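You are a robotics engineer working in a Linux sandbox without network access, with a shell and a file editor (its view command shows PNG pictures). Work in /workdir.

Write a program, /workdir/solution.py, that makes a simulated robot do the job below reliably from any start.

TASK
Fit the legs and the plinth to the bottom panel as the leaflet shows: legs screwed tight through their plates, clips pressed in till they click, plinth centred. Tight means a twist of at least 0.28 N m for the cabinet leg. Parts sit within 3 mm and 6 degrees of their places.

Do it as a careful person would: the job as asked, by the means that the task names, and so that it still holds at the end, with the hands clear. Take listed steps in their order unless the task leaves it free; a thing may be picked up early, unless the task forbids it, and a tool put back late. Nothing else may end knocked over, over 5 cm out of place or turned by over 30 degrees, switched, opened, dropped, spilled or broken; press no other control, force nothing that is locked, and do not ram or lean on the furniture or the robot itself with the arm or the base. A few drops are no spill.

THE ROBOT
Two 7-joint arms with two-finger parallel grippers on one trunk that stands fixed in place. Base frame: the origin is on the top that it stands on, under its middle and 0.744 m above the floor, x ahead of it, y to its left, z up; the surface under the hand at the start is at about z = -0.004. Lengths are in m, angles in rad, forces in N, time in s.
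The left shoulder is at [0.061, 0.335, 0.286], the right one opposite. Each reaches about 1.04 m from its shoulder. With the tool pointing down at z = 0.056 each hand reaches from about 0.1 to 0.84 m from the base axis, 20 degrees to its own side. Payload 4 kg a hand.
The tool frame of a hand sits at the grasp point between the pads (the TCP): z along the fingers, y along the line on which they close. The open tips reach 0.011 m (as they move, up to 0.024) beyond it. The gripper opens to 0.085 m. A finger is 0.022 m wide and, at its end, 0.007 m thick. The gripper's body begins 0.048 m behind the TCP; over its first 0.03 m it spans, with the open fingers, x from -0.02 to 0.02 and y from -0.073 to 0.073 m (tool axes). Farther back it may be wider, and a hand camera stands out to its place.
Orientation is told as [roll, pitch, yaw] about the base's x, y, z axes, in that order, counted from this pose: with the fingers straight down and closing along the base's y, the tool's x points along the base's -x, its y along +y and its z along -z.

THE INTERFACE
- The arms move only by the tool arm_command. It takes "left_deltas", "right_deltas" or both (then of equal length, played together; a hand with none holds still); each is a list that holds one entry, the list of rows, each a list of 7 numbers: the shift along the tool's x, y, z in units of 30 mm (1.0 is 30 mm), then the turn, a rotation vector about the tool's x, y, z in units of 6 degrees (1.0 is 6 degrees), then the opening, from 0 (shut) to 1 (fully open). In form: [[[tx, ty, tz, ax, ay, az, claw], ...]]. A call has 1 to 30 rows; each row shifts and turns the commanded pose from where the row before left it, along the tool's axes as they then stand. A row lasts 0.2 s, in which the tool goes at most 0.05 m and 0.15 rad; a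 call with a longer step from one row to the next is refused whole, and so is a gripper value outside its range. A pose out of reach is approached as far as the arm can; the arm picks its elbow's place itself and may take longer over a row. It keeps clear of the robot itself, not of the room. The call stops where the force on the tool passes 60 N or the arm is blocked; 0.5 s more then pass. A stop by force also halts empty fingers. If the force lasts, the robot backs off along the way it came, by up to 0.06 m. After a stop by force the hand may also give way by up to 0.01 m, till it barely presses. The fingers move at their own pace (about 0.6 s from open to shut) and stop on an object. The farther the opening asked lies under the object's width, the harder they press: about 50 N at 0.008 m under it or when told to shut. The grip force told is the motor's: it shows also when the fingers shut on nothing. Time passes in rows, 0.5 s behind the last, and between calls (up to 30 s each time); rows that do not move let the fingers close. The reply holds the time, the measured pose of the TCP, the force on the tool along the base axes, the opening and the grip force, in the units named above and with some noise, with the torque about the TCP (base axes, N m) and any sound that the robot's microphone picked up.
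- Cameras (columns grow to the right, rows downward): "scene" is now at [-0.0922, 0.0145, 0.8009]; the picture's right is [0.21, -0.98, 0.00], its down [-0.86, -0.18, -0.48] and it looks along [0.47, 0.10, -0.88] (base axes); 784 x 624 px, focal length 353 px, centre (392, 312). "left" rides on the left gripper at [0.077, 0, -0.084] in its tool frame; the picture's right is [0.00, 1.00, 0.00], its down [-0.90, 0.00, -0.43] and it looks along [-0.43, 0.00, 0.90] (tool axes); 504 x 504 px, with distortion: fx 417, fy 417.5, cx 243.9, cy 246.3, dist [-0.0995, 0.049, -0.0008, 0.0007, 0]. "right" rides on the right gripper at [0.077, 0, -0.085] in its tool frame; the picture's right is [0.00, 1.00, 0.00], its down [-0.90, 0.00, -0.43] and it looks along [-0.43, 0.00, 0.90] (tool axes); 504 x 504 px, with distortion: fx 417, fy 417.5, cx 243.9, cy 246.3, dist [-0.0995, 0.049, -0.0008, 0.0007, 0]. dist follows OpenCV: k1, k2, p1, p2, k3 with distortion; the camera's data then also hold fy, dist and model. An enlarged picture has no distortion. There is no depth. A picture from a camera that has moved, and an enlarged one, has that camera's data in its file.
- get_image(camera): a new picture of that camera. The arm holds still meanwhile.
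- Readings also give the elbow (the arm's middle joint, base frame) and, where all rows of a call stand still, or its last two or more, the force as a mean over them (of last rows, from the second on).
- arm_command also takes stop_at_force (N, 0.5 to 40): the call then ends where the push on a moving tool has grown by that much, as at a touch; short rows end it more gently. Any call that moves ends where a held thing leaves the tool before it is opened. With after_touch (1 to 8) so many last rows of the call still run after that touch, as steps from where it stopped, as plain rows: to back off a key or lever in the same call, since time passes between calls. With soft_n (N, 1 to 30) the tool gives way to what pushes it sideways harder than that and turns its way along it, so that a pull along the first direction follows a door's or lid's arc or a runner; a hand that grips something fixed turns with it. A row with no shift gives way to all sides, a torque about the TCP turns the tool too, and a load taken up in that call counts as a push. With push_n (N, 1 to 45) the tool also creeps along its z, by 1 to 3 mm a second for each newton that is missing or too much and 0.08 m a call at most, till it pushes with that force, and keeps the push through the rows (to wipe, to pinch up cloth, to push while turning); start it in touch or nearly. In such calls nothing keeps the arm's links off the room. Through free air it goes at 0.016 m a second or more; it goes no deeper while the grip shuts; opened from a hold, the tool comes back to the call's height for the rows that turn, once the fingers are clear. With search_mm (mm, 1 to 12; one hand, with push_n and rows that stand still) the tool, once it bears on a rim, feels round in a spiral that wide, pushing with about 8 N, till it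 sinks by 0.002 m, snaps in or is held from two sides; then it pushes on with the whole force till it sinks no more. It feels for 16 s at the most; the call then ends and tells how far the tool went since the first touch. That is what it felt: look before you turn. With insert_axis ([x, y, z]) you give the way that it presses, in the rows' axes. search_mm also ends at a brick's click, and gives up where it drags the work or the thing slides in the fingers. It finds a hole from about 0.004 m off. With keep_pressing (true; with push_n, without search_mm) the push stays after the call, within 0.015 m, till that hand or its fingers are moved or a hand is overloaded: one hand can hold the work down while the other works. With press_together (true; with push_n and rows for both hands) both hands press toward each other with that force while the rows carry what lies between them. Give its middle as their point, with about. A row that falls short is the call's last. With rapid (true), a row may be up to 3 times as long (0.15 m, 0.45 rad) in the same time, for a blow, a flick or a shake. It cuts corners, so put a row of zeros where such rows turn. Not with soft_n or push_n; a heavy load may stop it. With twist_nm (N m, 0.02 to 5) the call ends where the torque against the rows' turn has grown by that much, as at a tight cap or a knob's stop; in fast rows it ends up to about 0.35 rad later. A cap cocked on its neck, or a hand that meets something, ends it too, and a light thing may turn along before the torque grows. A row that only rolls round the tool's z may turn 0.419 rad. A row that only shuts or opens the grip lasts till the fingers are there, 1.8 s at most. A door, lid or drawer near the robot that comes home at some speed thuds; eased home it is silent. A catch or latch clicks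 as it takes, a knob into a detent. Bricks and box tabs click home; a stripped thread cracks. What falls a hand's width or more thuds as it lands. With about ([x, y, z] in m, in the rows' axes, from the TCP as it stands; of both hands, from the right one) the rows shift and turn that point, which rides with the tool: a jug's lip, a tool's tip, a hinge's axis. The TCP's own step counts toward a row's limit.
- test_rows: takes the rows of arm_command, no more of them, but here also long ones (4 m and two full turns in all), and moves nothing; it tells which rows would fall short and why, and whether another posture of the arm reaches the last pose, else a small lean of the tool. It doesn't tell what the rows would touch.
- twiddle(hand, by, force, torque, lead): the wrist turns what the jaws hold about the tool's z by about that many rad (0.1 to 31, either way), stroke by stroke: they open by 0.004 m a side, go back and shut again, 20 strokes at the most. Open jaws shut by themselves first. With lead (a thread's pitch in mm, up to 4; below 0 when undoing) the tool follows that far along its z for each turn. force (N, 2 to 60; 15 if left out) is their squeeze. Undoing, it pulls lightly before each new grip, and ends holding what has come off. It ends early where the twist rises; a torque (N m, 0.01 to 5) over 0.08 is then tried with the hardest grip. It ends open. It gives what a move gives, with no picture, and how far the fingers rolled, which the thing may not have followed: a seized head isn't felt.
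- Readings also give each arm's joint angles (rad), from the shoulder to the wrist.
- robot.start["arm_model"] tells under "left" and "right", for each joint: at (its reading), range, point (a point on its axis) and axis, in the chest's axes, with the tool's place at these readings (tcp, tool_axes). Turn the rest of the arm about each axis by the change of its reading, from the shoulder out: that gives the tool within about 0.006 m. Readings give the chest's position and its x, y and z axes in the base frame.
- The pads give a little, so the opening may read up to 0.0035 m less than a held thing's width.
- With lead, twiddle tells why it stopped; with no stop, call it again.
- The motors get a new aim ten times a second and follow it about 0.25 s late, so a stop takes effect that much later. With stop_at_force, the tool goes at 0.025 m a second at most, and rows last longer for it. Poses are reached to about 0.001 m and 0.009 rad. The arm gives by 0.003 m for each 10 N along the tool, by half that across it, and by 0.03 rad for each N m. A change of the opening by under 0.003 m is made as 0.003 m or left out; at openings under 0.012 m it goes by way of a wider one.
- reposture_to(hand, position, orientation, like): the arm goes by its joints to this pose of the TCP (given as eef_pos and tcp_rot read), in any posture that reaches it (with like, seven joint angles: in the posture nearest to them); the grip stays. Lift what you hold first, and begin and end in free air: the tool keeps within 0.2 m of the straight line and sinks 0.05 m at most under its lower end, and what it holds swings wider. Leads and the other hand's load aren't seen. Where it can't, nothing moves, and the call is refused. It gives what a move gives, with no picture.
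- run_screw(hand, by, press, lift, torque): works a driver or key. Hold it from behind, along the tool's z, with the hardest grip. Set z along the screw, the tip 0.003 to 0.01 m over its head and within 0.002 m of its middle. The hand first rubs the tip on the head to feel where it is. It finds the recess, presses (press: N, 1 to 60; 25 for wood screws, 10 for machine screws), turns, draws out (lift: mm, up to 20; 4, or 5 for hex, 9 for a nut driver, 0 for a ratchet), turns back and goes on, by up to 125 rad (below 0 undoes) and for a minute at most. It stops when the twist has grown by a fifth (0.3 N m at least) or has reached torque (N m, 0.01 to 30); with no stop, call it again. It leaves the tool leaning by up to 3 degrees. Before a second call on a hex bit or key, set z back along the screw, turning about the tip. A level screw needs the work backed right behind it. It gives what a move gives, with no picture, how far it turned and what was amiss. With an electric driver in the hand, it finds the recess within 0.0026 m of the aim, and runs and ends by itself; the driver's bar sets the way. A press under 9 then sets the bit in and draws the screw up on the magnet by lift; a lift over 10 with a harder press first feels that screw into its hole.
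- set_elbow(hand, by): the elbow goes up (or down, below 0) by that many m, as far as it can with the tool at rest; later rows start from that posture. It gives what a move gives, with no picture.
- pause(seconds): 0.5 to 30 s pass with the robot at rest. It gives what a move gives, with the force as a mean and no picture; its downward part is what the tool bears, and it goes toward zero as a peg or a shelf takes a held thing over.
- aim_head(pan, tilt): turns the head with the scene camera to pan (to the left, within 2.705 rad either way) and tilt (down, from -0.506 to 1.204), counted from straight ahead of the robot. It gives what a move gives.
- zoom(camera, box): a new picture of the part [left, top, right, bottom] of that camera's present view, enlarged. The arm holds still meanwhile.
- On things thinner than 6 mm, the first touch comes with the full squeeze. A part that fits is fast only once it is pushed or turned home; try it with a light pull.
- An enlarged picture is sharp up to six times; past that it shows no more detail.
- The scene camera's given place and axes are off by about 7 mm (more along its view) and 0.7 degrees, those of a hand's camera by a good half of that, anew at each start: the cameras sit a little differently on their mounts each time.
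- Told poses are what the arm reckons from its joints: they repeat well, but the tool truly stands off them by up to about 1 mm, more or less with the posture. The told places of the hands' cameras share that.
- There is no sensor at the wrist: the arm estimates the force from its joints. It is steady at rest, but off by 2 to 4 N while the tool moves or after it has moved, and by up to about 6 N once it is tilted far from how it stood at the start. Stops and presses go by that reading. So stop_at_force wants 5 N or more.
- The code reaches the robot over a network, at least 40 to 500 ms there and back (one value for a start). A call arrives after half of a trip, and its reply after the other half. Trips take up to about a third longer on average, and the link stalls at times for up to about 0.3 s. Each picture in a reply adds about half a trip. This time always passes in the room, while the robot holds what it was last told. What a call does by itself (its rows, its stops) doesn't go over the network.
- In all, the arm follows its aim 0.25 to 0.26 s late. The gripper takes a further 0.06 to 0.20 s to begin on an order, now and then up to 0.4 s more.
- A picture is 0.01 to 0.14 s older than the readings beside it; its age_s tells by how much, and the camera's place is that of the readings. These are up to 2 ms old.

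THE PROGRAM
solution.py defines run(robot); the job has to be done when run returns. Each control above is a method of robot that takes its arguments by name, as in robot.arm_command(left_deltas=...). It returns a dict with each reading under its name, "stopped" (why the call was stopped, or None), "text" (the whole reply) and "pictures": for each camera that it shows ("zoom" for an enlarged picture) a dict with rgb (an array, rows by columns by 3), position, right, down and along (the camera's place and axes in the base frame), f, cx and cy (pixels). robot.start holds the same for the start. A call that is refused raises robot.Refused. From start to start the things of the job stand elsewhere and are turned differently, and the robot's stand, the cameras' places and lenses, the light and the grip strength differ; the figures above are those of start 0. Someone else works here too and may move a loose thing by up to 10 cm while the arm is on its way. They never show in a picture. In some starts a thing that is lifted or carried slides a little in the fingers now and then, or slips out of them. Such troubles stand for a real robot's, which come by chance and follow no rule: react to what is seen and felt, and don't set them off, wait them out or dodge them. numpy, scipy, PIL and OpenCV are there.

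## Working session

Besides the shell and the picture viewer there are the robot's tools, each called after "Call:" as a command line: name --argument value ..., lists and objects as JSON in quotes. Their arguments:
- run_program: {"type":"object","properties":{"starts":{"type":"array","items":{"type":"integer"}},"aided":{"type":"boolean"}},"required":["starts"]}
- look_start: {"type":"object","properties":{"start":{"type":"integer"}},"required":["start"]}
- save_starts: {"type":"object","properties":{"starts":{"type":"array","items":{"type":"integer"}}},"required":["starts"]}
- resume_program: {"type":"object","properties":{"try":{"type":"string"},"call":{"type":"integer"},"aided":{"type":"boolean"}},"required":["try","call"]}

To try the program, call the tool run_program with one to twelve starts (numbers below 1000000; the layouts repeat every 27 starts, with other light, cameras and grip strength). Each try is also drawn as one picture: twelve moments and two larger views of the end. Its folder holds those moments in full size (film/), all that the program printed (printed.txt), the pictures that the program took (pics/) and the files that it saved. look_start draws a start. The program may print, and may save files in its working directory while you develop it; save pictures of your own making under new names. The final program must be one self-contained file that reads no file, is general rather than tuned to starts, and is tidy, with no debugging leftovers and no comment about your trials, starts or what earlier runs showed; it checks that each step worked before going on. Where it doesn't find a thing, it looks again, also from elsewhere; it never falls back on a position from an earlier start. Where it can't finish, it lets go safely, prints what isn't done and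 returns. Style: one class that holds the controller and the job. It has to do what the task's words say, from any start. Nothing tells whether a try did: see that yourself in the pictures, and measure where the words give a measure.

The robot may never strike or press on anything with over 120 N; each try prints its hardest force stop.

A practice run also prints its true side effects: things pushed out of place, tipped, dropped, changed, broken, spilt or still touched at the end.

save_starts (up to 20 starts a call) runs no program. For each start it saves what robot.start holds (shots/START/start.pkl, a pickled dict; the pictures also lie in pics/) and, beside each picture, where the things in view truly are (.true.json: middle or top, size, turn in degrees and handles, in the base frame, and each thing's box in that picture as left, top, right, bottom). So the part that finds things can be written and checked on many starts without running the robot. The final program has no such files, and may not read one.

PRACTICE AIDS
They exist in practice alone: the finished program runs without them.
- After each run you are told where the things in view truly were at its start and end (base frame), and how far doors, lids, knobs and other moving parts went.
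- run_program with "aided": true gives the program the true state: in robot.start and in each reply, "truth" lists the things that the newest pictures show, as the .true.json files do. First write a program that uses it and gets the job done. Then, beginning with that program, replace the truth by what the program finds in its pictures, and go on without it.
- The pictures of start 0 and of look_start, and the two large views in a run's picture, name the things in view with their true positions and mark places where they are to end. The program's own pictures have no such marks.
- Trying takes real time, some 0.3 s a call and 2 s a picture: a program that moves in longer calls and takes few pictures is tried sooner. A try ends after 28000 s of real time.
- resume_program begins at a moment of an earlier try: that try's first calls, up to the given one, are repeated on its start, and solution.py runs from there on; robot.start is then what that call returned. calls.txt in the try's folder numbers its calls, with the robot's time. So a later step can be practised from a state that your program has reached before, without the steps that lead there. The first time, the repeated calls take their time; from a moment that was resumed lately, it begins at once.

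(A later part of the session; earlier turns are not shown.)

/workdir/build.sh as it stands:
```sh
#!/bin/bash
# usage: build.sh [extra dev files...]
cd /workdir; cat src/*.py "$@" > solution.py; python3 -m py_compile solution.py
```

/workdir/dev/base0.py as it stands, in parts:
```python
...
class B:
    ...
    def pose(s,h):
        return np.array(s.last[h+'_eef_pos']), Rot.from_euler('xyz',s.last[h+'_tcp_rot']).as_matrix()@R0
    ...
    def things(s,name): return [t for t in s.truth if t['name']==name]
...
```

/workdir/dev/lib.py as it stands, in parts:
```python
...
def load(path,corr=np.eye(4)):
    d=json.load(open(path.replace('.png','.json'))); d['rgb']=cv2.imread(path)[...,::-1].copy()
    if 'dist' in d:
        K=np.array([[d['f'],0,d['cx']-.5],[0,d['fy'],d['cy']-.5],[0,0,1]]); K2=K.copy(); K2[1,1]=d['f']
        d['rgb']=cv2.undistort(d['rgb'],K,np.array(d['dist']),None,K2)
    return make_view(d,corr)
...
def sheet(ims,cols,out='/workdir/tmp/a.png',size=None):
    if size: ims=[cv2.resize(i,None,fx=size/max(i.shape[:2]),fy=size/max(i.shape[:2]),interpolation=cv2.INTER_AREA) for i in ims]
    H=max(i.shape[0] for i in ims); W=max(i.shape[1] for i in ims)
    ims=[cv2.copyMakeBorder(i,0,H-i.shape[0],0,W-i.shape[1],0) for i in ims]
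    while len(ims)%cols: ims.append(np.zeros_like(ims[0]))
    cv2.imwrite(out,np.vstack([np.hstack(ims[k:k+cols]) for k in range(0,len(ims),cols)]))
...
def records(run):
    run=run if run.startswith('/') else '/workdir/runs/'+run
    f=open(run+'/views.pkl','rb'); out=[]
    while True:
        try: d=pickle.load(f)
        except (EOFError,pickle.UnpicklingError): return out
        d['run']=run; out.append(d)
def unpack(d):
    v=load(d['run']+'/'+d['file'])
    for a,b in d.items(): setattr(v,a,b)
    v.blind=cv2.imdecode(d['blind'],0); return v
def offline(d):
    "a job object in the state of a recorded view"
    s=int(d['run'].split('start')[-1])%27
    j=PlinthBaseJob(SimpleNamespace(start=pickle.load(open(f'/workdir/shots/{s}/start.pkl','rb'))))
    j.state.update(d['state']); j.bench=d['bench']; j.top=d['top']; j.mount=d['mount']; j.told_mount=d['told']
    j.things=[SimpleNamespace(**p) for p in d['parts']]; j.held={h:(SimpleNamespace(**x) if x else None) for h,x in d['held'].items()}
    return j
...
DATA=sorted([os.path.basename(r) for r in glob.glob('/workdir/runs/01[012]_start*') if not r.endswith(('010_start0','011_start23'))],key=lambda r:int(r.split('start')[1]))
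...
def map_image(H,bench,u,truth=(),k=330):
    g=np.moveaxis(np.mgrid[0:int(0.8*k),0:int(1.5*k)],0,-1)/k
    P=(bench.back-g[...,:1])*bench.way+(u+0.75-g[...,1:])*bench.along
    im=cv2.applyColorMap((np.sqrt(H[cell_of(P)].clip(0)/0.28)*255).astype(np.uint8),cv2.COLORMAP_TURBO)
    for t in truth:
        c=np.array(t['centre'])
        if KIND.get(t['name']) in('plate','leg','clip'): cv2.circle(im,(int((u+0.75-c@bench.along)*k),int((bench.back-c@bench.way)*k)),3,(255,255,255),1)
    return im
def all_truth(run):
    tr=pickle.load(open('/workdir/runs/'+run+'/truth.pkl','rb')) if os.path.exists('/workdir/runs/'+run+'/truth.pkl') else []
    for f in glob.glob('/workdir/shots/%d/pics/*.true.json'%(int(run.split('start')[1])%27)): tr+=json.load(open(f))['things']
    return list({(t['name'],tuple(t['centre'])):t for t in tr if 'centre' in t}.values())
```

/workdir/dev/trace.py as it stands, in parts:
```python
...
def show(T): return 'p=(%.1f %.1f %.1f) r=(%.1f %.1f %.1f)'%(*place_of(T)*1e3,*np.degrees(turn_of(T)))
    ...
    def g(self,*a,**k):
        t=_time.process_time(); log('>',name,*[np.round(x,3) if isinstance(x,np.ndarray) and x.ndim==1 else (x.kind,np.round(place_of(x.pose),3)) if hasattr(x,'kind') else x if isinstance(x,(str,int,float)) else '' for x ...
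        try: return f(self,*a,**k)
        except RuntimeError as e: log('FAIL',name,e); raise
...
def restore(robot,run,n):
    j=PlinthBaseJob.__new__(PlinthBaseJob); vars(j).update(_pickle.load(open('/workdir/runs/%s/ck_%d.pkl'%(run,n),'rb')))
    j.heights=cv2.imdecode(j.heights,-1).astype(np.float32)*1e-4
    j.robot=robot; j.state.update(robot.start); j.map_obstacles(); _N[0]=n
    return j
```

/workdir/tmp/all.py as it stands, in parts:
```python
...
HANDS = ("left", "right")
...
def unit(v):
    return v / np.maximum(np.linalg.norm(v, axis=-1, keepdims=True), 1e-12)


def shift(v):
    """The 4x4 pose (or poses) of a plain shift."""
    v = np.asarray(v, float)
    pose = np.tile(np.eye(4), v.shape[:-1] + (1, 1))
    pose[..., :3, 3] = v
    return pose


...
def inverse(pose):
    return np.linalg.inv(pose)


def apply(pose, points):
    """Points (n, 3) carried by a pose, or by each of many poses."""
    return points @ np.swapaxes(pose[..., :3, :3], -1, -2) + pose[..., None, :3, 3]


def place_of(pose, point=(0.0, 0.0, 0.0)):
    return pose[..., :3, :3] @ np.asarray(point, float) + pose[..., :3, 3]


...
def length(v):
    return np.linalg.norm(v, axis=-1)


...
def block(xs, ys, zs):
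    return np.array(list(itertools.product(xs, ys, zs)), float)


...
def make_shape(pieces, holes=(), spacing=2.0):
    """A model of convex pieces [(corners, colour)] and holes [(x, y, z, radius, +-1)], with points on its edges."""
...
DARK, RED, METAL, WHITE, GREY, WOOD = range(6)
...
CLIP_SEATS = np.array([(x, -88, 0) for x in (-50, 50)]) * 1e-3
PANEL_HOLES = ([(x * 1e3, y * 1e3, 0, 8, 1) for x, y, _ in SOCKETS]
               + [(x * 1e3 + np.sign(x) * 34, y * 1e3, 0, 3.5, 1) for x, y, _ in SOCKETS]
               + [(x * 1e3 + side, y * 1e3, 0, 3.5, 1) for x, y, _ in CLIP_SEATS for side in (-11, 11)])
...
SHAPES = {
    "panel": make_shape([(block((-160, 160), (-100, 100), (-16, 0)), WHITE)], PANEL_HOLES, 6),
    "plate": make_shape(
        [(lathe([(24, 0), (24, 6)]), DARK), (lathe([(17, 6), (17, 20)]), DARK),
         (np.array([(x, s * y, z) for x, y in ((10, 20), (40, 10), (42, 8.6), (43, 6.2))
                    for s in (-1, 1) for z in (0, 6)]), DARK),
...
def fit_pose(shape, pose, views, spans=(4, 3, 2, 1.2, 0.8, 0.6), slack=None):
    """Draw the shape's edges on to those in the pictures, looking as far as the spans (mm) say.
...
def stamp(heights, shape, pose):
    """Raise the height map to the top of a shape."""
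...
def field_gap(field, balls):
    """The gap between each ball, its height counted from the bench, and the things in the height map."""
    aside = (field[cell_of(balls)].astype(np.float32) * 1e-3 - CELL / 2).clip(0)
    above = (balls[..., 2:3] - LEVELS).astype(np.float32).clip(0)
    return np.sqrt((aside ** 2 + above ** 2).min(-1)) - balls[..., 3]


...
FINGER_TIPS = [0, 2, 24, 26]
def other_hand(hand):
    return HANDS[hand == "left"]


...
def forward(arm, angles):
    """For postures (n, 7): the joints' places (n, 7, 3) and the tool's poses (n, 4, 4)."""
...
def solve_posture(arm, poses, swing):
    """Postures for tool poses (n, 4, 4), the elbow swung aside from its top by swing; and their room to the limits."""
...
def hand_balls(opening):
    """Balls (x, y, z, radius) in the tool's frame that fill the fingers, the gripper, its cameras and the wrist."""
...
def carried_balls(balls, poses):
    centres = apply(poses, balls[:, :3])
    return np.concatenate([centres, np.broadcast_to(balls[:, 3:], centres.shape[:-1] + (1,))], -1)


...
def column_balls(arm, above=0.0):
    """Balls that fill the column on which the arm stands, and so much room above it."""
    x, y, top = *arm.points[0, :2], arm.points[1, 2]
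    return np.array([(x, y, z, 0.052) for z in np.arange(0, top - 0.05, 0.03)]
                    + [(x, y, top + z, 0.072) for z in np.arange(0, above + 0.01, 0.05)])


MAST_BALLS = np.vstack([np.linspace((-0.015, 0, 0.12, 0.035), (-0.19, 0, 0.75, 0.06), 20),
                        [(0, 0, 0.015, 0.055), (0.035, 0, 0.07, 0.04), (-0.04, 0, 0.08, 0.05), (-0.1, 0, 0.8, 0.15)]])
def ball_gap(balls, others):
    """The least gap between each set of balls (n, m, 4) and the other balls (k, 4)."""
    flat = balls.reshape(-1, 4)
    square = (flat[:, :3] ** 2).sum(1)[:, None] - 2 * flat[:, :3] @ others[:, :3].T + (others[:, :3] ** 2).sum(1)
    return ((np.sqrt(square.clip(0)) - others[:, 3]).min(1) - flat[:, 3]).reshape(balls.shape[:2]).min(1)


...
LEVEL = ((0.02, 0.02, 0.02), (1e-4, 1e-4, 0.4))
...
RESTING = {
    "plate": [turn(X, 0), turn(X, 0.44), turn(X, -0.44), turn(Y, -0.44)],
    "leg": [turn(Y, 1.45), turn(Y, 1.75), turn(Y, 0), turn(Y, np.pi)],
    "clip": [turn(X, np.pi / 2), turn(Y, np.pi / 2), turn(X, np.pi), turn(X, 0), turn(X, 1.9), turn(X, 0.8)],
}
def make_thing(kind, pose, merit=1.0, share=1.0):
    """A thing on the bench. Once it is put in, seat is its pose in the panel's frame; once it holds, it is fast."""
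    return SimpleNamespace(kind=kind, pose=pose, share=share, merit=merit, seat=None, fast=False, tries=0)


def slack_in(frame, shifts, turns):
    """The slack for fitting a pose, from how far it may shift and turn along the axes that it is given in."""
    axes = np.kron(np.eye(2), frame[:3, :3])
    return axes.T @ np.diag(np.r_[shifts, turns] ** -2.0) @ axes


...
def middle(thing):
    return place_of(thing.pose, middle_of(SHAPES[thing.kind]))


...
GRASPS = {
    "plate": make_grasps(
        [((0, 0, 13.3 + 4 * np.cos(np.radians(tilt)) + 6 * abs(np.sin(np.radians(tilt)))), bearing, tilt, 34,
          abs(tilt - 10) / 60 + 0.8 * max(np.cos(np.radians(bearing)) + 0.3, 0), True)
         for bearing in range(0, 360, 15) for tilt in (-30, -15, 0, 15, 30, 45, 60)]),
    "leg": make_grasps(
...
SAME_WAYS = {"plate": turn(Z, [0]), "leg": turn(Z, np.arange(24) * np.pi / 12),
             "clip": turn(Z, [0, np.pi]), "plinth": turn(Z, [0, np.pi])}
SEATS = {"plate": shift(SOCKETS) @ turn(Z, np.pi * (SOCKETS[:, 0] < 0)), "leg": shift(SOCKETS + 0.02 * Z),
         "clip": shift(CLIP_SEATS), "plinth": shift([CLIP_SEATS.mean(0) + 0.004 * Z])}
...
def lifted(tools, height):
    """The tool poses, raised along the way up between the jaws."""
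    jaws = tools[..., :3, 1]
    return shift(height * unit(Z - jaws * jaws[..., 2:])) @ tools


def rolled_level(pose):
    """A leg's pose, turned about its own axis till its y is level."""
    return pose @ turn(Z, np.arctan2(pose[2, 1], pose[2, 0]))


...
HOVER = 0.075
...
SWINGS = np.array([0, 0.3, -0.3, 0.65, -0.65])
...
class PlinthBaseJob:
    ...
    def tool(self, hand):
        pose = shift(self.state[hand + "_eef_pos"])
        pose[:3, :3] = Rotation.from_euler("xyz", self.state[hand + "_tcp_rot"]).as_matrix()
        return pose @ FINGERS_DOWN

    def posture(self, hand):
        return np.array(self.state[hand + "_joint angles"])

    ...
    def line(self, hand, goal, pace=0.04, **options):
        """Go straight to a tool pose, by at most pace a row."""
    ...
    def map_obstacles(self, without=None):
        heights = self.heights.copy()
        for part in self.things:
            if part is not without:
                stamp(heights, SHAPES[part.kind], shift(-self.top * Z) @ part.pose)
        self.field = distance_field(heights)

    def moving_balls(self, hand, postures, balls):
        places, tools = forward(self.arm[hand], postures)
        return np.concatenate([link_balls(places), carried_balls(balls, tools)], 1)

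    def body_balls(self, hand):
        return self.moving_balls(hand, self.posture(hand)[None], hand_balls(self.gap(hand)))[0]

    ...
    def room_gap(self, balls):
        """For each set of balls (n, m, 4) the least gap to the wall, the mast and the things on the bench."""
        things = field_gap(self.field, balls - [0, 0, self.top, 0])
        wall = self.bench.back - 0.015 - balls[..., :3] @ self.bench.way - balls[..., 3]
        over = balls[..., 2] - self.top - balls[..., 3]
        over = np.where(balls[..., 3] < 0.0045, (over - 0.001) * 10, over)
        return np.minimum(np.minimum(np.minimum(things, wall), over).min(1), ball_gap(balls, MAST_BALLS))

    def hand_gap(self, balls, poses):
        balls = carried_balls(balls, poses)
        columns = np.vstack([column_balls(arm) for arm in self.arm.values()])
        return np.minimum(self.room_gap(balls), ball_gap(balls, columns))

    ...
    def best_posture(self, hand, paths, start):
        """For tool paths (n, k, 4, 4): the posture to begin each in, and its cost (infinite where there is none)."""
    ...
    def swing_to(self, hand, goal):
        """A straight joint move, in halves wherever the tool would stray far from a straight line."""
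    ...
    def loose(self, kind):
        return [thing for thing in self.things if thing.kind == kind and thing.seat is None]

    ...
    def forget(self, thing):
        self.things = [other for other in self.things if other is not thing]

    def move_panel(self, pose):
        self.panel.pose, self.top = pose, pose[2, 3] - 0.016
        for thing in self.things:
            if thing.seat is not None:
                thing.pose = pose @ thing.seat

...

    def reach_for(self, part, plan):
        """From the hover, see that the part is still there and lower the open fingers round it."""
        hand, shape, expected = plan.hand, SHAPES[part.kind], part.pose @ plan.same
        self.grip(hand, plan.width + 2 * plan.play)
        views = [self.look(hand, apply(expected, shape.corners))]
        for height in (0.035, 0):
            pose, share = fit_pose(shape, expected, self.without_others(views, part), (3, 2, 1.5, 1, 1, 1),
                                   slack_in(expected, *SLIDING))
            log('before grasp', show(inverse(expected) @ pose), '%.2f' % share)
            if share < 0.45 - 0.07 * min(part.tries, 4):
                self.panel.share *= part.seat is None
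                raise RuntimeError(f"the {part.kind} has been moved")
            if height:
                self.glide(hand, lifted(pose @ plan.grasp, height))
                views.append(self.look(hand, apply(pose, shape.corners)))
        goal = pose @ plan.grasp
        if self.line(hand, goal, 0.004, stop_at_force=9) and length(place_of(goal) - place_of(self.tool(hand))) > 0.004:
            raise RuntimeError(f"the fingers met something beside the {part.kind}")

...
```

View /workdir/tmp/a.png

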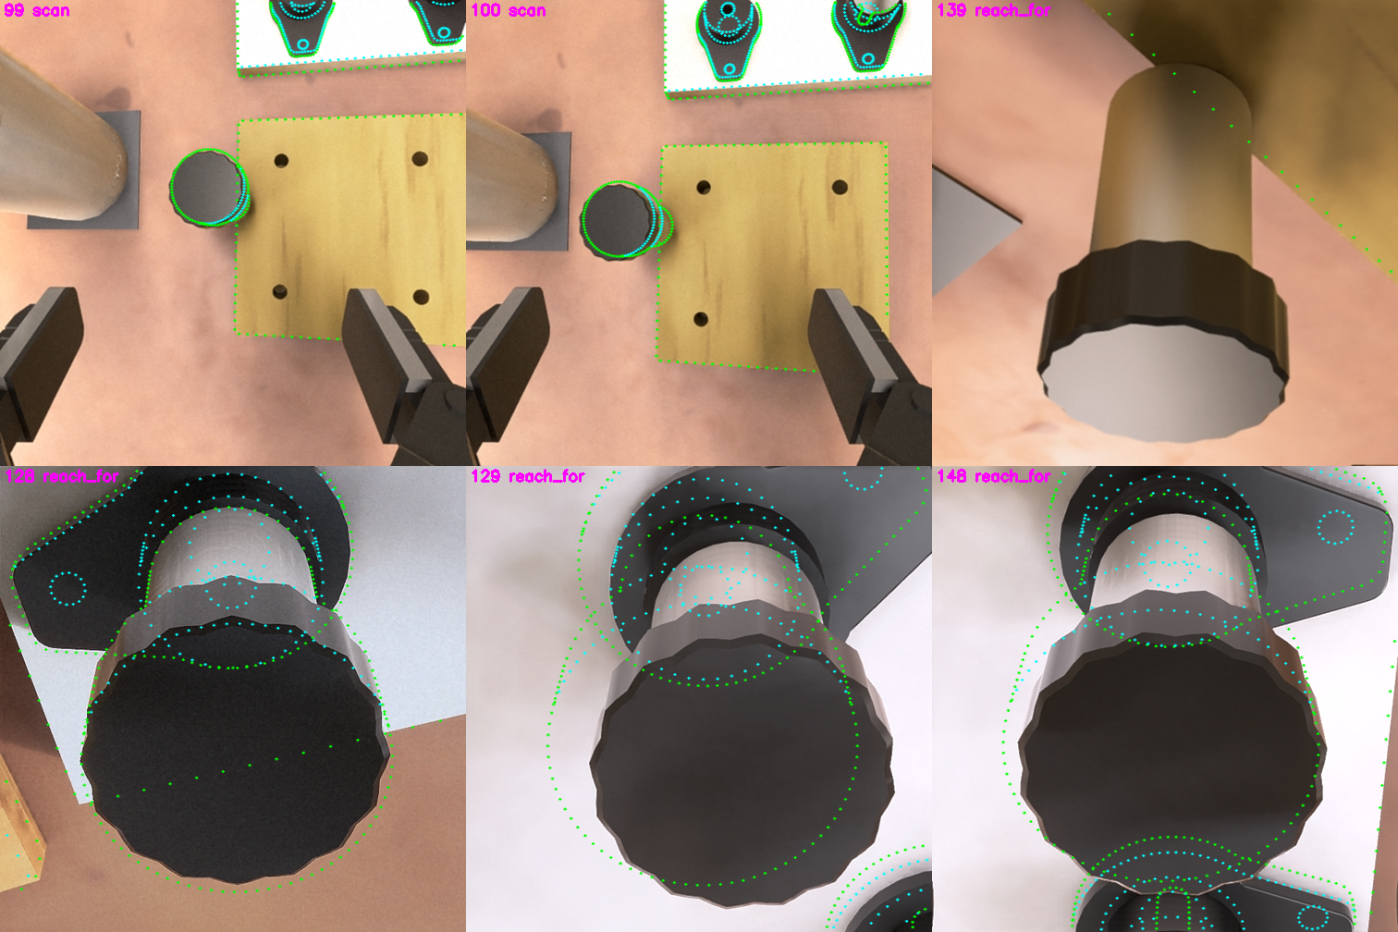

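```bash
cd /workdir && grep -B6 -m1 REFUSED runs/020_start2/trace.txt | cut -c1-220; grep -B6 REFUSED runs/020_start9/trace.txt | grep -v "^>\|^FAIL\|view" | cut -c1-220 | head -24; cat > dev/t16.py <<'E'
exec(open('dev/lib.py').read())
log=print
for run,why,goal,hand in (('020_start2',106,[0.819,0.392,0,2.144,0.102,1.299,0.09],'right'),('020_start9',220,[-0.124,0.136,0.087,2.388,1.031,0.467,-0.257],'left')):
    R={d['n']:d for d in records(run)}; j=offline(R[why]); print(R[why]['why'],j.posture(hand),j.posture(other_hand(hand)),j.arm[hand].points[1],j.arm[hand].low,j.arm[hand].high)
    Q=np.linspace(j.posture(hand),goal,9); P,T=forward(j.arm[hand],Q)
    B=j.moving_balls(hand,Q,hand_balls(0.04))
    print(np.c_[place_of(T),ball_gap(B,j.body_balls(other_hand(hand))),ball_gap(B[:,9:],column_balls(j.arm[hand])),ball_gap(B,MAST_BALLS),[ball_gap(b[None,9:],b[:4])[0] for b in B]].round(3))
E
python3 dev/t16.py
```

```text
   #277 t=380.7(+2.6) real 295(+1.0) arm_comma r p [0.177, -0.4972, 0.0333] F [-0.8, 1.1, -0.7] T [-0.03, -0.24, -0.09] w 0.0552 0.0 {'stop_at_force': 9}  
   #278 t=382.4(+1.7) real 296(+0.9) arm_comma r p [0.1768, -0.4973, 0.0331] F [-0.8, 0.9, -0.4] T [-0.01, -0.24, -0.08] w 0.0412 43.4   
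   #279 t=383.9(+1.5) real 297(+1.0) arm_comma r p [0.1771, -0.4974, 0.1133] F [0.2, 0.8, -2.2] T [0.06, -0.2, -0.07] w 0.0412 43.4   
   view 106 right see_held pics/315_zoom.png
in hand p=(0.9 0.4 -1.2) r=(0.4 1.2 0.0) 0.57
> insert 
   REFUSED reposture_to reposture_to was refused: it found no way there; nothing moved {'hand': 'right', 'position': array([ 0.179, -0.245,  0.179]), 'orientation': array([ 0.   , -0.698, -2.169]), 'like': array([ 0.819,
   #818 t=1456.2(+2.9) real 1769(+1.1) arm_comma l p [0.5478, 0.1029, 0.0193] F [0.1, 0.4, 4.2] T [0.53, 0.46, -0.02] w 0.0479 0.1 {'stop_at_force': 9}  
   #819 t=1458.0(+1.8) real 1770(+1.1) arm_comma l p [0.5481, 0.1029, 0.019] F [-0.1, 0.5, 3.2] T [0.45, 0.46, -0.01] w 0.0339 35.1   
   #820 t=1459.7(+1.7) real 1771(+1.4) arm_comma l p [0.5476, 0.1032, 0.0986] F [0.4, 2.0, -0.8] T [0.17, 0.31, -0.1] w 0.0339 34.4   
in hand p=(-0.0 1.9 -0.8) r=(-0.7 0.0 -0.2) 0.60
   REFUSED reposture_to reposture_to was refused: it found no way there; nothing moved {'hand': 'left', 'position': array([0.37 , 0.518, 0.181]), 'orientation': array([-0.539,  0.026,  2.695]), 'like': array([-0.118,  0.
--
   #954 t=1634.0(+2.9) real 1925(+1.2) arm_comma l p [0.5485, 0.1032, 0.0196] F [0.8, 1.5, 5.0] T [0.59, 0.67, 0.07] w 0.0479 0.1 {'stop_at_force': 9}  
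   #955 t=1635.8(+1.8) real 1926(+1.2) arm_comma l p [0.5489, 0.1032, 0.0192] F [1.2, 3.7, 3.0] T [0.44, 0.61, -0.43] w 0.0339 34.9   
   #956 t=1637.5(+1.7) real 1928(+1.4) arm_comma l p [0.5474, 0.1034, 0.0969] F [1.6, 1.6, -2.2] T [-0.03, 0.22, -0.19] w 0.0339 34.6   
in hand p=(-0.1 1.6 -1.0) r=(-0.9 0.3 -0.5) 0.62
   REFUSED reposture_to reposture_to was refused: it found no way there; nothing moved {'hand': 'left', 'position': array([0.369, 0.519, 0.181]), 'orientation': array([-0.541,  0.022,  2.696]), 'like': array([-0.124,  0.
--
   #1013 t=1727.4(+1.7) real 1992(+1.4) arm_comma l p [0.5483, 0.1027, 0.099] F [0.3, 2.5, -1.5] T [-0.19, 0.21, 0.08] w 0.0343 34.3   
in hand p=(0.0 1.4 -0.9) r=(-1.2 -0.1 -0.5) 0.62
   #1015 t=1729.7(+2.3) real 1994(+1.7) reposture r p [0.332, -0.4437, 0.3861] F [0.5, -1.8, 0.2] T [0.3, 0.26, 0.03] w 0.0851 0.0 dq 0.40 off 0.02 q [-0.38 -0.15  0.01  1.75  0.    1.4   0.53]  
   REFUSED reposture_to reposture_to was refused: it found no way there; nothing moved {'hand': 'left', 'position': array([0.394, 0.536, 0.211]), 'orientation': array([-0.603,  0.104,  2.789]), 'like': array([-0.076,  0.
--
   #1037 t=1761.4(+1.5) real 2016(+1.3) arm_comma l p [0.5471, 0.1009, 0.0982] F [1.5, 3.3, -1.4] T [-0.46, 0.41, -0.19] w 0.0343 35.3   
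in hand p=(-0.3 1.3 -0.1) r=(-0.9 0.1 -0.0) 0.54
   #1039 t=1763.7(+2.3) real 2018(+1.6) reposture r p [0.3326, -0.4439, 0.3859] F [0.6, 0.7, 0.9] T [0.05, 0.3, -0.13] w 0.0851 0.1 dq 0.42 off 0.02 q [-0.38 -0.15  0.02  1.75  0.    1.4   0.54]  
   REFUSED reposture_to reposture_to was refused: it found no way there; nothing moved {'hand': 'left', 'position': array([0.391, 0.532, 0.201]), 'orientation': array([-0.588,  0.068,  2.767]), 'like': array([-0.114,  0.
--
   #1061 t=1797.0(+1.7) real 2040(+1.5) arm_comma l p [0.5463, 0.1011, 0.0982] F [1.5, 1.7, -0.6] T [0.06, 0.42, -0.24] w 0.0343 34.6   
in hand p=(-0.0 1.0 -1.2) r=(0.5 -0.0 0.2) 0.31
see_held [-1.749  0.689 -0.494  2.082 -0.075  1.079  2.628] [ 0.016  0.15   0.021  1.203 -0.005  1.7   -0.623] [ 0.06   -0.3354  0.2855] [-3.0543 -2.1991 -3.0543  0.0349 -3.0543 -2.042  -3.0543] [3.0543 2.1991 3.0543 2.5307 3.0543 2.042  3.0543]
[[ 0.177 -0.497  0.113  0.593  0.105  0.295  0.115]
 [ 0.201 -0.46   0.117  0.592  0.106  0.3    0.124]
 [ 0.215 -0.424  0.122  0.587  0.095  0.3    0.124]
 [ 0.222 -0.388  0.129  0.578  0.086  0.296  0.11 ]
 [ 0.223 -0.355  0.137  0.566  0.079  0.288  0.103]
 [ 0.218 -0.323  0.146  0.553  0.073  0.278  0.102]
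 [ 0.209 -0.295  0.156  0.464  0.07   0.255  0.106]
 [ 0.196 -0.268  0.167  0.391  0.068  0.2    0.113]
 [ 0.179 -0.245  0.179  0.348  0.068  0.146  0.105]]
see_held [-0.11   0.983 -0.04   2.169  1.138 -1.19   0.012] [ 0.    -0.152  0.     1.751  0.     1.4    0.548] [0.0598 0.3355 0.2857] [-3.0543 -2.1991 -3.0543  0.0349 -3.0543 -2.042  -3.0543] [3.0543 2.1991 3.0543 2.5307 3.0543 2.042  3.0543]
[[0.547 0.104 0.098 0.469 0.221 0.291 0.145]
 [0.548 0.139 0.082 0.484 0.213 0.289 0.141]
 [0.545 0.185 0.073 0.506 0.205 0.286 0.136]
 [0.536 0.239 0.072 0.533 0.197 0.283 0.132]
 [0.521 0.297 0.08  0.547 0.188 0.279 0.127]
 [0.498 0.358 0.096 0.552 0.18  0.276 0.123]
 [0.465 0.417 0.119 0.551 0.171 0.254 0.116]
 [0.422 0.471 0.148 0.55  0.163 0.222 0.109]
 [0.369 0.518 0.181 0.538 0.155 0.192 0.102]]
```

```bash
cd /workdir && cat > dev/e9.py <<'E'
def run(robot):
    j=restore(robot,'020_start2',264); hand='right'; j.opening[hand]=0
    goal=np.array([0.819,0.392,0,2.144,0.102,1.299,0.09]); start=j.posture(hand)
    def tryit(g):
        try: j.swing_to(hand,g); return True
        except RuntimeError as e: return False
    for s in (1,0.9,0.8,0.6,0.4,0.2):
        if tryit(start+(goal-start)*s): break
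    for s in np.arange(s+0.1,1.01,0.1):
        if tryit(goal): break
        tryit(start+(goal-start)*s)
    T=forward(j.arm[hand],goal[None])[1][0]
    j.line(hand,T); log(show(inverse(T)@j.tool(hand)),j.posture(hand))
    # creep toward own column
    j.line(hand,shift(0.03*Z)@j.tool(hand))
    way=unit((j.arm[hand].points[1]-place_of(T))*[1,1,0])
    for k in range(1,7):
        step=inverse(j.tool(hand))@shift(0.02*k*way)@j.tool(hand)
        log(k,robot.test_rows(right_deltas=[[[*map(float,place_of(step)/0.03),0,0,0,0]]])['text'][:400])
E
./build.sh dev/trace.py dev/e9.py; sed -n 279,283p runs/020_start2/calls.txt | cut -c1-150
```

```text
279 383.9 s arm_command
280 384.0 s zoom
281 385.4 s arm_command
282 386.8 s reposture_to
283 388.2 s arm_command
```

Call:
resume_program --try "020_start2" --call 280

```text
start 2: the program ran to its end; ended at 396 s after 11 calls; force stops 0; side effects: pl leg1 is still touched; picture: runs/021_start2/film.png
truly, at the start (base frame, m): bottom panel middle [0.259, -0.166, 0.008], turned 71.0 degrees; leg plate middle [0.21, 0.286, 0.014], turned 20.0 degrees; leg plate middle [0.396, 0.139, 0.02], turned -81.0 degrees; leg plate middle [0.139, 0.06, 0.014], turned 176.0 degrees; leg plate middle [0.565, -0.025, 0.014], turned -1.0 degrees; plinth board middle [0.49, -0.116, 0.044], turned -75.0 degrees; cabinet leg middle [0.523, -0.327, 0.016], turned 29.0 degrees; cabinet leg middle [0.19, -0.448, 0.016], turned -4.0 degrees; cabinet leg middle [0.293, -0.552, 0.016], turned 134.0 degrees; cabinet leg middle [0.496, -0.525, 0.016], turned -30.0 degrees; plinth clip middle [0.508, 0.267, 0.009], turned -69.0 degrees; plinth clip middle [0.502, 0.104, 0.009], turned -32.0 degrees; plinth rest middle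 [0.49, -0.116, 0.013], turned -75.0 degrees; bush plate middle [0.448, -0.754, 0.006], turned -81.0 degrees; leg holder middle [0.396, -0.433, 0.02], turned -81.0 degrees; jig fence middle [0.54, -0.795, 0.007], turned -81.0 degrees
truly, at the end (base frame, m): bottom panel middle [0.259, -0.164, 0.008], turned 70.0 degrees; leg plate middle [0.347, -0.066, 0.022], turned 71.0 degrees; leg plate middle [0.266, -0.296, 0.022], turned -109.0 degrees; leg plate middle [0.171, -0.262, 0.022], turned -109.0 degrees; leg plate middle [0.252, -0.033, 0.022], turned 71.0 degrees; plinth board middle [0.49, -0.116, 0.044], turned -75.0 degrees; cabinet leg middle [0.249, -0.042, 0.055], turned 1.0 degrees; cabinet leg middle [0.173, -0.254, 0.156], turned 21.0 degrees; cabinet leg middle [0.344, -0.075, 0.055], turned 92.0 degrees; cabinet leg middle [0.269, -0.286, 0.055], turned 12.0 degrees; plinth clip middle [0.508, 0.267, 0.009], turned -69.0 degrees; plinth clip middle [0.502, 0.104, 0.009], turned -32.0 degrees; leg holder middle [0.396, -0.433, 0.02], turned -81.0 degrees; plinth rest middle [0.49, -0.116, 0.013], turned -75.0 degrees
```

```bash
cd /workdir && cut -c1-330 runs/021*/trace.txt | sed 's/reposture_to reposture_to was refused: it found no way there; nothing moved//'
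```

```text
   REFUSED  {'hand': 'right', 'position': array([ 0.179, -0.245,  0.179]), 'orientation': array([ 0.   , -0.698, -2.17 ]), 'like': array([0.819, 0.392, 0.   , 2.144, 0.102, 1.299, 0.09 ])}
   #265 t=392.2(+8.2) real 249(+6.0) reposture r p [0.1937, -0.2631, 0.1695] F [1.6, -0.4, -0.3] T [0.01, 0.06, -0.12] w 0.0412 43.7 dq 2.31 off 0.02 q [ 0.55  0.43 -0.07  2.13  0.09  1.28  0.33]  
   #266 t=393.7(+1.5) real 250(+1.2) reposture r p [0.1789, -0.2456, 0.1792] F [0.1, -0.4, -0.6] T [0.07, 0.01, 0.01] w 0.0412 43.8 dq 0.27 off 0.03 q [ 0.79  0.39 -0.03  2.14  0.11  1.3   0.08]  
   #267 t=394.5(+0.8) real 250(+0.5) arm_comma r p [0.1793, -0.2447, 0.1792] F [0.4, -0.1, -0.6] T [-0.02, -0.01, 0.0] w 0.0412 44.2   
p=(0.3 -0.0 -0.8) r=(0.2 0.1 0.1) [ 0.794  0.393 -0.03   2.142  0.106  1.3    0.079]
   #268 t=395.2(+0.7) real 251(+0.5) arm_comma r p [0.1791, -0.245, 0.2092] F [0.1, -0.1, -1.1] T [-0.02, 0.05, 0.02] w 0.0412 43.7   
1 every row is in reach
2 every row is in reach
3 every row is in reach
4 right hand would fall short: row 1 (row 1: the arm would meet the robot's body; short by 0.017 m and 0.0 rad; no clear posture reaches the last pose from here)
5 right hand would fall short: row 1 (row 1: the arm would meet the robot's body; short by 0.037 m and 0.0 rad; no clear posture reaches the last pose from here)
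6 right hand would fall short: row 1 (row 1: the arm would meet the robot's body; short by 0.057 m and 0.0 rad; no clear posture reaches the last pose from here)
```

```bash
cd /workdir && cat >> dev/lib.py <<'E'
def world(run,seated=('plate','leg')):
    "an offline job with the recorded stock, the given kinds already in their seats"
    import copy
    if '_W' not in globals(): globals()['_W']=pickle.load(open('/workdir/tmp/worlds.pkl','rb'))
    j=offline(records(run)[9]); j.things,j.heights,j.top=copy.deepcopy(_W[run]); j.panel=j.things[0]
    j.top=[x for x in all_truth(run) if x['name']=='bottom panel'][0]['foot_top_z'][0]; j.panel.pose[2,3]=j.top+0.016
    for kind in RESTING:
        for p in sorted(j.loose(kind),key=lambda p:-p.merit)[len(SEATS[kind]):]: j.forget(p)
    for p in j.things:
        if p.kind in RESTING:
            if p.kind=='leg': p.pose=rolled_level(p.pose)
            sunk=j.top-apply(p.pose,SHAPES[p.kind].corners)[:,2].min(); p.pose=shift(sunk*(sunk>-0.006)*Z)@p.pose
    for kind in seated:
        for p,s in zip(j.loose(kind),SEATS[kind]): p.seat=s; p.fast=True
    j.move_panel(j.panel.pose); return j
def top_view(j,k=400,label=''):
    H=j.heights.copy()
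    for p in j.things: stamp(H,SHAPES[p.kind],shift(-j.top*Z)@p.pose)
    b=j.bench; u=place_of(j.panel.pose)@b.along
    im=map_image(H,b,u,(),k); at=lambda c:(int((u+0.75-c@b.along)*k),int((b.back-c@b.way)*k))
    for a in j.arm.values(): cv2.circle(im,at(a.points[0]),int(0.05*k),(255,255,255),-1)
    cv2.circle(im,at(0*X),int(0.05*k),(128,128,128),-1)
    for c in apply(j.panel.pose,CLIP_SEATS): cv2.circle(im,at(c),4,(0,0,255),-1)
    for p in j.loose('clip'): cv2.arrowedLine(im,at(middle(p)),at(middle(p)+0.06*p.pose[:3,2]),(0,0,255),2,tipLength=0.3)
    cv2.putText(im,label,(4,20),0,0.7,(255,255,255),2); return im
E
cat > dev/t17.py <<'E'
exec(open('dev/lib.py').read())
log=lambda *a:None
ims=[]
for run in DATA:
    if run.split('start')[1] not in sys.argv[1:] or run=='012_start23': continue
    j=world(run); ims.append(top_view(j,330,run[9:]))
sheet(ims,3)
E
python3 dev/t17.py 4 5 14 22 24 10 15 19 21 0 20 18
```

```text
(no output)
```

View /workdir/tmp/a.png

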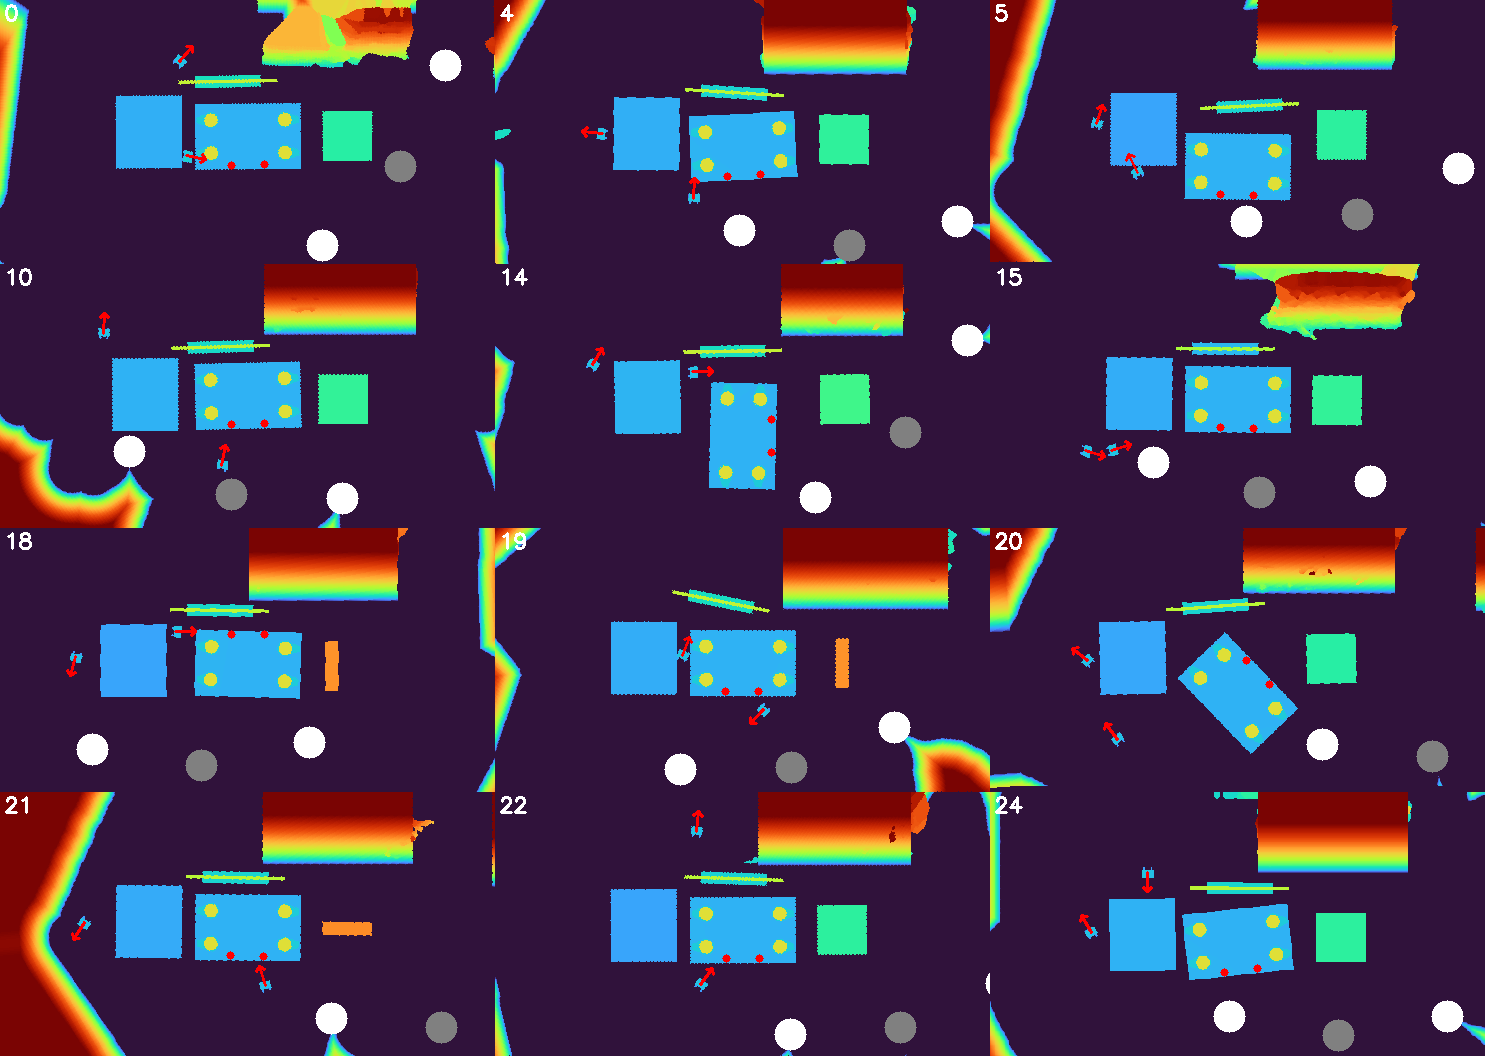

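```bash
cd /workdir && cat >> dev/lib.py <<'E'
def why_not(j,hand,tool,width,play):
    near=length(place_of(tool,-0.31*Z)-j.arm[hand].points[1])
    if tool[2,2]>-0.3 or abs(tool[2,1])>0.53: return ' '
    balls=np.vstack([hand_balls(width+2*play),hand_balls(width)[FINGER_TIPS]]); balls[:,3]+=0.004*(balls[:,3]>0.01)
    B=carried_balls(balls,tool[None])
    if field_gap(j.field,B-[0,0,j.top,0]).min()<0: return 't'
    if ball_gap(B,MAST_BALLS)[0]<0: return 'm'
    if j.room_gap(B)[0]<0: return '_' if (B[0,:,2]-B[0,:,3]).min()<j.top+0.001 else 'w'
    if j.hand_gap(balls,tool[None])[0]<0: return 'c'
    if near>0.73: return 'f'
    if near<0.23: return 'n'
    path=np.stack([lifted(tool,HOVER),tool])[None]
    c=j.best_posture(hand,path,None)[1][0]
    if c<np.inf: return str(min(int(c),9))
    a,room=solve_posture(j.arm[hand],np.repeat(path[0],5,0),np.tile(SWINGS,2)); room=room.reshape(2,5).min(0)
    if room.max()<0.03: return 'j'
    return 'a'
E
cat > dev/t18.py <<'E'
exec(open('dev/lib.py').read())
log=lambda *a:None
G=GRASPS['clip']; tilts=np.arange(-180,180,10)
for run in DATA:
    if run.split('start')[1] not in sys.argv[2:] or run=='012_start23': continue
    j=world(run); j.map_obstacles(); print(run)
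    for p in ([make_thing('clip',T) for T in j.panel.pose@SEATS['clip']] if sys.argv[1]=='s' else j.loose('clip')):
        j.map_obstacles(p); ks=range(13,26) if sys.argv[1]=='s' else range(36)
        for hand in HANDS:
            print(' ',hand[0],middle(p)[:2].round(2),' | '.join(''.join(why_not(j,hand,p.pose@w@G.pose[g(k)],G.width[g(k)],0.003) for k in ks).strip() for g in (lambda k:3*k+2,lambda k:108+2*k+1) for w in SAME_WAYS['clip']))
E
python3 dev/t18.py s 4 5 14 22 24;  python3 dev/t18.py p 10 15 19 21 23
```

```text
011_start4
  l [0.23 0.36] cccccnttttttt | tttttnccccccc | ttttnnnnnjttt | tttnnnntttttt
  r [0.23 0.36] cccccattttttt | tttttaccccccc | ttttfaaa00ttt | tttaaaftttttt
  l [0.23 0.26] ccccnnttttttt | tttttnncccccc | tttnnnntttttt | ttttnnnnnnttt
  r [0.23 0.26] ccccaattttttt | tttttaacccccc | tttfaa0tttttt | tttt1aafffttt
011_start5
  l [0.16 0.39] ccccccttttttt | tttttcccccccc | ttttncccccttt | tttcccctttttt
  r [0.16 0.39] ccccccttttttt | tttttcccccccc | ttttfcccccttt | tttcccctttttt
  l [0.13 0.29] ccccccttttttt | tttttcccccccc | tttcccctttttt | ttttccccccttt
  r [0.13 0.29] ccccccttttttt | tttttcccccccc | tttcccctttttt | ttttccccccttt
012_start14
  l [0.25 0.33] nncnnnttttttt | tttttnnncnnnj | ttttnnj000ttt | ttt0jnntttttt
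  r [0.25 0.33] aacaaattttttt | tttttaaacaaa0 | ttttaa0000ttt | ttt00aatttttt
  l [0.32 0.25] ttjj11ttttttt | ttttt11jjj11t | tttnj10tttttt | tttt01jnnnttt
  r [0.32 0.25] tt0000ttttttt | ttttt0000000t | ttta000tttttt | tttt000aafttt
011_start22
  l [0.33 0.47] nnnn10ttttttt | ttttt01nnnnnj | tttt001jjjttt | tttj100tttttt
  r [0.33 0.47] ffffffttttttt | tttttffffffff | ttttffff00ttt | tttfffftttttt
  l [0.3  0.37] cccnn1ttttttt | ttttt1nnccccc | ttt001jtttttt | ttttj10000ttt
  r [0.3  0.37] cccfffttttttt | tttttfffccccc | tttfff0tttttt | tttt0fffffttt
011_start24
  l [0.19 0.35] ccccccttttttt | tttttnccccccc | ttttnnnnn1ttt | tttnnnntttttt
  r [0.19 0.35] ccccccttttttt | tttttaccccccc | ttttfaaa00ttt | tttaaaftttttt
  l [0.2  0.25] ccccnnttttttt | tttttnncccccc | tttnnnntttttt | ttttnnnnnnttt
  r [0.2  0.25] ccccaattttttt | tttttaacccccc | tttaaaatttttt | ttttaaaaffttt
010_start10
  l [0.08 0.05] tttt00mmmmmmmmm | mmmmmmmmm0000tt |  | 
  r [0.08 0.05] tttt00mmmmmmmmm | mmmmmmmmm0000tt |  | 
  l [0.39 0.48] t__ww0000jnnnc | ttnnj0000wwwwt |  | 
  r [0.39 0.48] t__wwffffffffc | ttfffffffwwwwt |  | 
011_start15
  l [0.09 0.46] tttcccccn1000t | t_001nncccccct |  | 
  r [0.09 0.46] tttcccccffffft | t_fffffcccccct |  | 
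  l [0.08 0.54] tt_cccnn100000t | t__0001nncccctt |  | 
  r [0.08 0.54] tt_cccfffffffft | t__ffffffcccctt |  | 
010_start19
  l [0.4  0.26] tttttttttttttt | tttttttttttttt |  | 
  r [0.4  0.26] tttttttttttttt | tttttttttttttt |  | 
  l [0.19 0.05] ___cnn1000ttttt | tttttttt1nncccc |  | 
  r [0.19 0.05] ___caa0000ttttt | tttttttt0aacccc |  | 
010_start21
  l [0.18 0.52] tttt000nnnnnnjj | ___nnnnn0000ttt |  | 
  r [0.18 0.52] ttttfffffffffff | ___fffffffffttt |  | 
  l [0.42 1.05] tttttffffffffff | tttfffffffttttt |  | 
  r [0.42 1.05] tttttffffffffff | tttfffffffttttt |  | 
```

```bash
cd /workdir && cat > dev/t19.py <<'E'
exec(open('dev/lib.py').read())
log=lambda *a:None
holes=make_shape([(block((-960, 960), (-900, 900), (-16, 0)), WHITE)], PANEL_HOLES, 600)
outline=make_shape([(block((-160, 160), (-100, 100), (-16, 0)), WHITE)], (), 6)
for run in ('020_start2','020_start9','020_start12','020_start23'):
    R=records(run); print(run,[show(inverse(R[20]['told'][h])@R[20]['mount'][h]) for h in HANDS])
    t=[x for d in R for x in (d['truth'] or []) if x['name']=='bottom panel'][0]
    if run[-2:]=='t2': print(t)
    print(' top err %.1f'%((R[60]['top']-t['foot_top_z'][0])*1e3))
    for d in [d for d in R if d['why']=='insert'][:5]+[R[[d['why'] for d in R].index('reach_for')-k] for k in (4,5,6)]:
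        t=[x for x in d['truth'] if x['name']=='bottom panel']
        if not t: continue
        t=t[0]; v=unpack(d); P=d['parts'][0]['pose']; out=''
        for sh in (holes,outline):
            T,s=fit_pose(sh,P,[v],(4,3,2,1.2,0.8,0.8,0.8),slack_in(P,*LEVEL)); e=place_of(T)-np.array(t['centre'])-[0,0,0.008]
            out+='  %s %.2f'%((e*1e3).round(1),s)
        print('  ',d['why'],d['camera'][0],'%.2f'%v.pose[2,3],out)
E
python3 dev/t19.py
```

```text
020_start2 ['p=[0.66 1.88 0.45] r=[-0.22 -0.07 -0.11]', 'p=[1.12 2.05 1.23] r=[-0.35 -0.32 -0.14]']
{'name': 'bottom panel', 'centre': [0.259, -0.166, 0.008], 'size': [0.32, 0.2, 0.016], 'yaw': 71.0, 'tilt': 0, 'foot_top_z': [0.0, 0.016]}
 top err 0.6
   insert l 0.22   [ 1.1  0.3 -0.8] 0.43  [1.  0.2 1.1] 0.99
   insert l 0.22   [ 1.6 -0.7  2. ] 0.10  [ 1.6 -0.1  0.5] 0.99
   insert r 0.21   [ 0.4 -0.1  0.6] 0.69  [ 0.7 -0.1  0.6] 0.76
   insert r 0.22   [ 0.8 -0.1  2.7] 0.32  [ 1.2 -0.7  0.8] 0.78
   insert r 0.20   [ 0.2 -1.5 -0.3] 0.23  [-0.5 -0.6 -0.1] 0.47
   scan r 0.40   [-0.5  0.7  0.3] 0.58  [-0.7  0.8  0.8] 0.99
   scan r 0.40   [-0.2 -0.1  0.1] 0.61  [-0.1 -0.2  0.9] 0.99
   scan r 0.40   [-0.4  0.2  0.4] 0.57  [-0.5  0.   0.9] 0.99
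020_start9 ['p=[-0.79 -0.69  0.61] r=[-0.1   0.08  0.25]', 'p=[4.24 1.7  1.15] r=[ 0.21  0.13 -0.33]']
 top err 0.5
   insert l 0.22   [1.4 0.3 0.6] 0.43  [0.7 0.4 0.1] 0.62
   insert r 0.22   [ 2.   1.  -1.7] 0.37  [1.  1.3 0.6] 0.88
   insert l 0.20   [ 0.8  0.7 -0.8] 0.41  [0.3 0.1 0.8] 0.79
   insert l 0.22   [ 1.2 -1.3  6.2] 0.12  [-0.1 -0.2  1.1] 0.98
   insert r 0.19   [ 1.7 -0.2 -2.3] 0.41  [ 0.2  1.  -0.9] 0.93
   scan r 0.39   [ 1.   0.9 -1. ] 0.43  [1.4 1.6 0.3] 0.97
   scan r 0.40   [1.1 0.8 0.2] 0.42  [1.8 1.2 0.5] 0.97
   scan r 0.40   [ 1.1  1.2 -0.9] 0.42  [1.3 1.6 0.8] 0.96
020_start12 ['p=[-1.21  0.47 -6.29] r=[ 0.46 -0.06  0.14]', 'p=[ 3.12  0.6  -2.7 ] r=[0.06 0.06 0.05]']
 top err 1.7
   insert r 0.22   [-1.9 -1.1 -1.4] 0.34  [-0.5 -0.3  1.8] 0.99
   insert r 0.22   [-0.4 -2.2 -3.3] 0.26  [-0.1  0.2  1.4] 0.96
   insert l 0.22   [-0.   0.2  0.5] 0.57  [0.  0.2 0.5] 0.82
   insert l 0.15   [-0.3 -0.2  0.8] 0.70  [ 0.1 -0.1  1.6] 0.84
   insert r 0.17   [ 0.3 -0.4  1.9] 0.00  [0.7 0.2 1.4] 0.92
   scan r 0.39   [-0.3 -1.2  2.4] 0.44  [-0.8 -1.2  1.8] 0.98
   scan r 0.39   [-1.1 -0.8  1.1] 0.46  [-1.  -1.3  1.7] 0.98
   scan r 0.39   [-1.2 -1.   0.5] 0.50  [-1.2 -1.5  1.6] 0.98
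020_start23 ['p=[-3.    4.05  2.78] r=[0.23 0.36 0.19]', 'p=[-1.43 -0.57 -1.17] r=[0.69 0.34 0.2 ]']
 top err 1.1
   insert r 0.19   [ 0.1  1.6 -1.4] 0.02  [0.3 1.  1.3] 0.90
```

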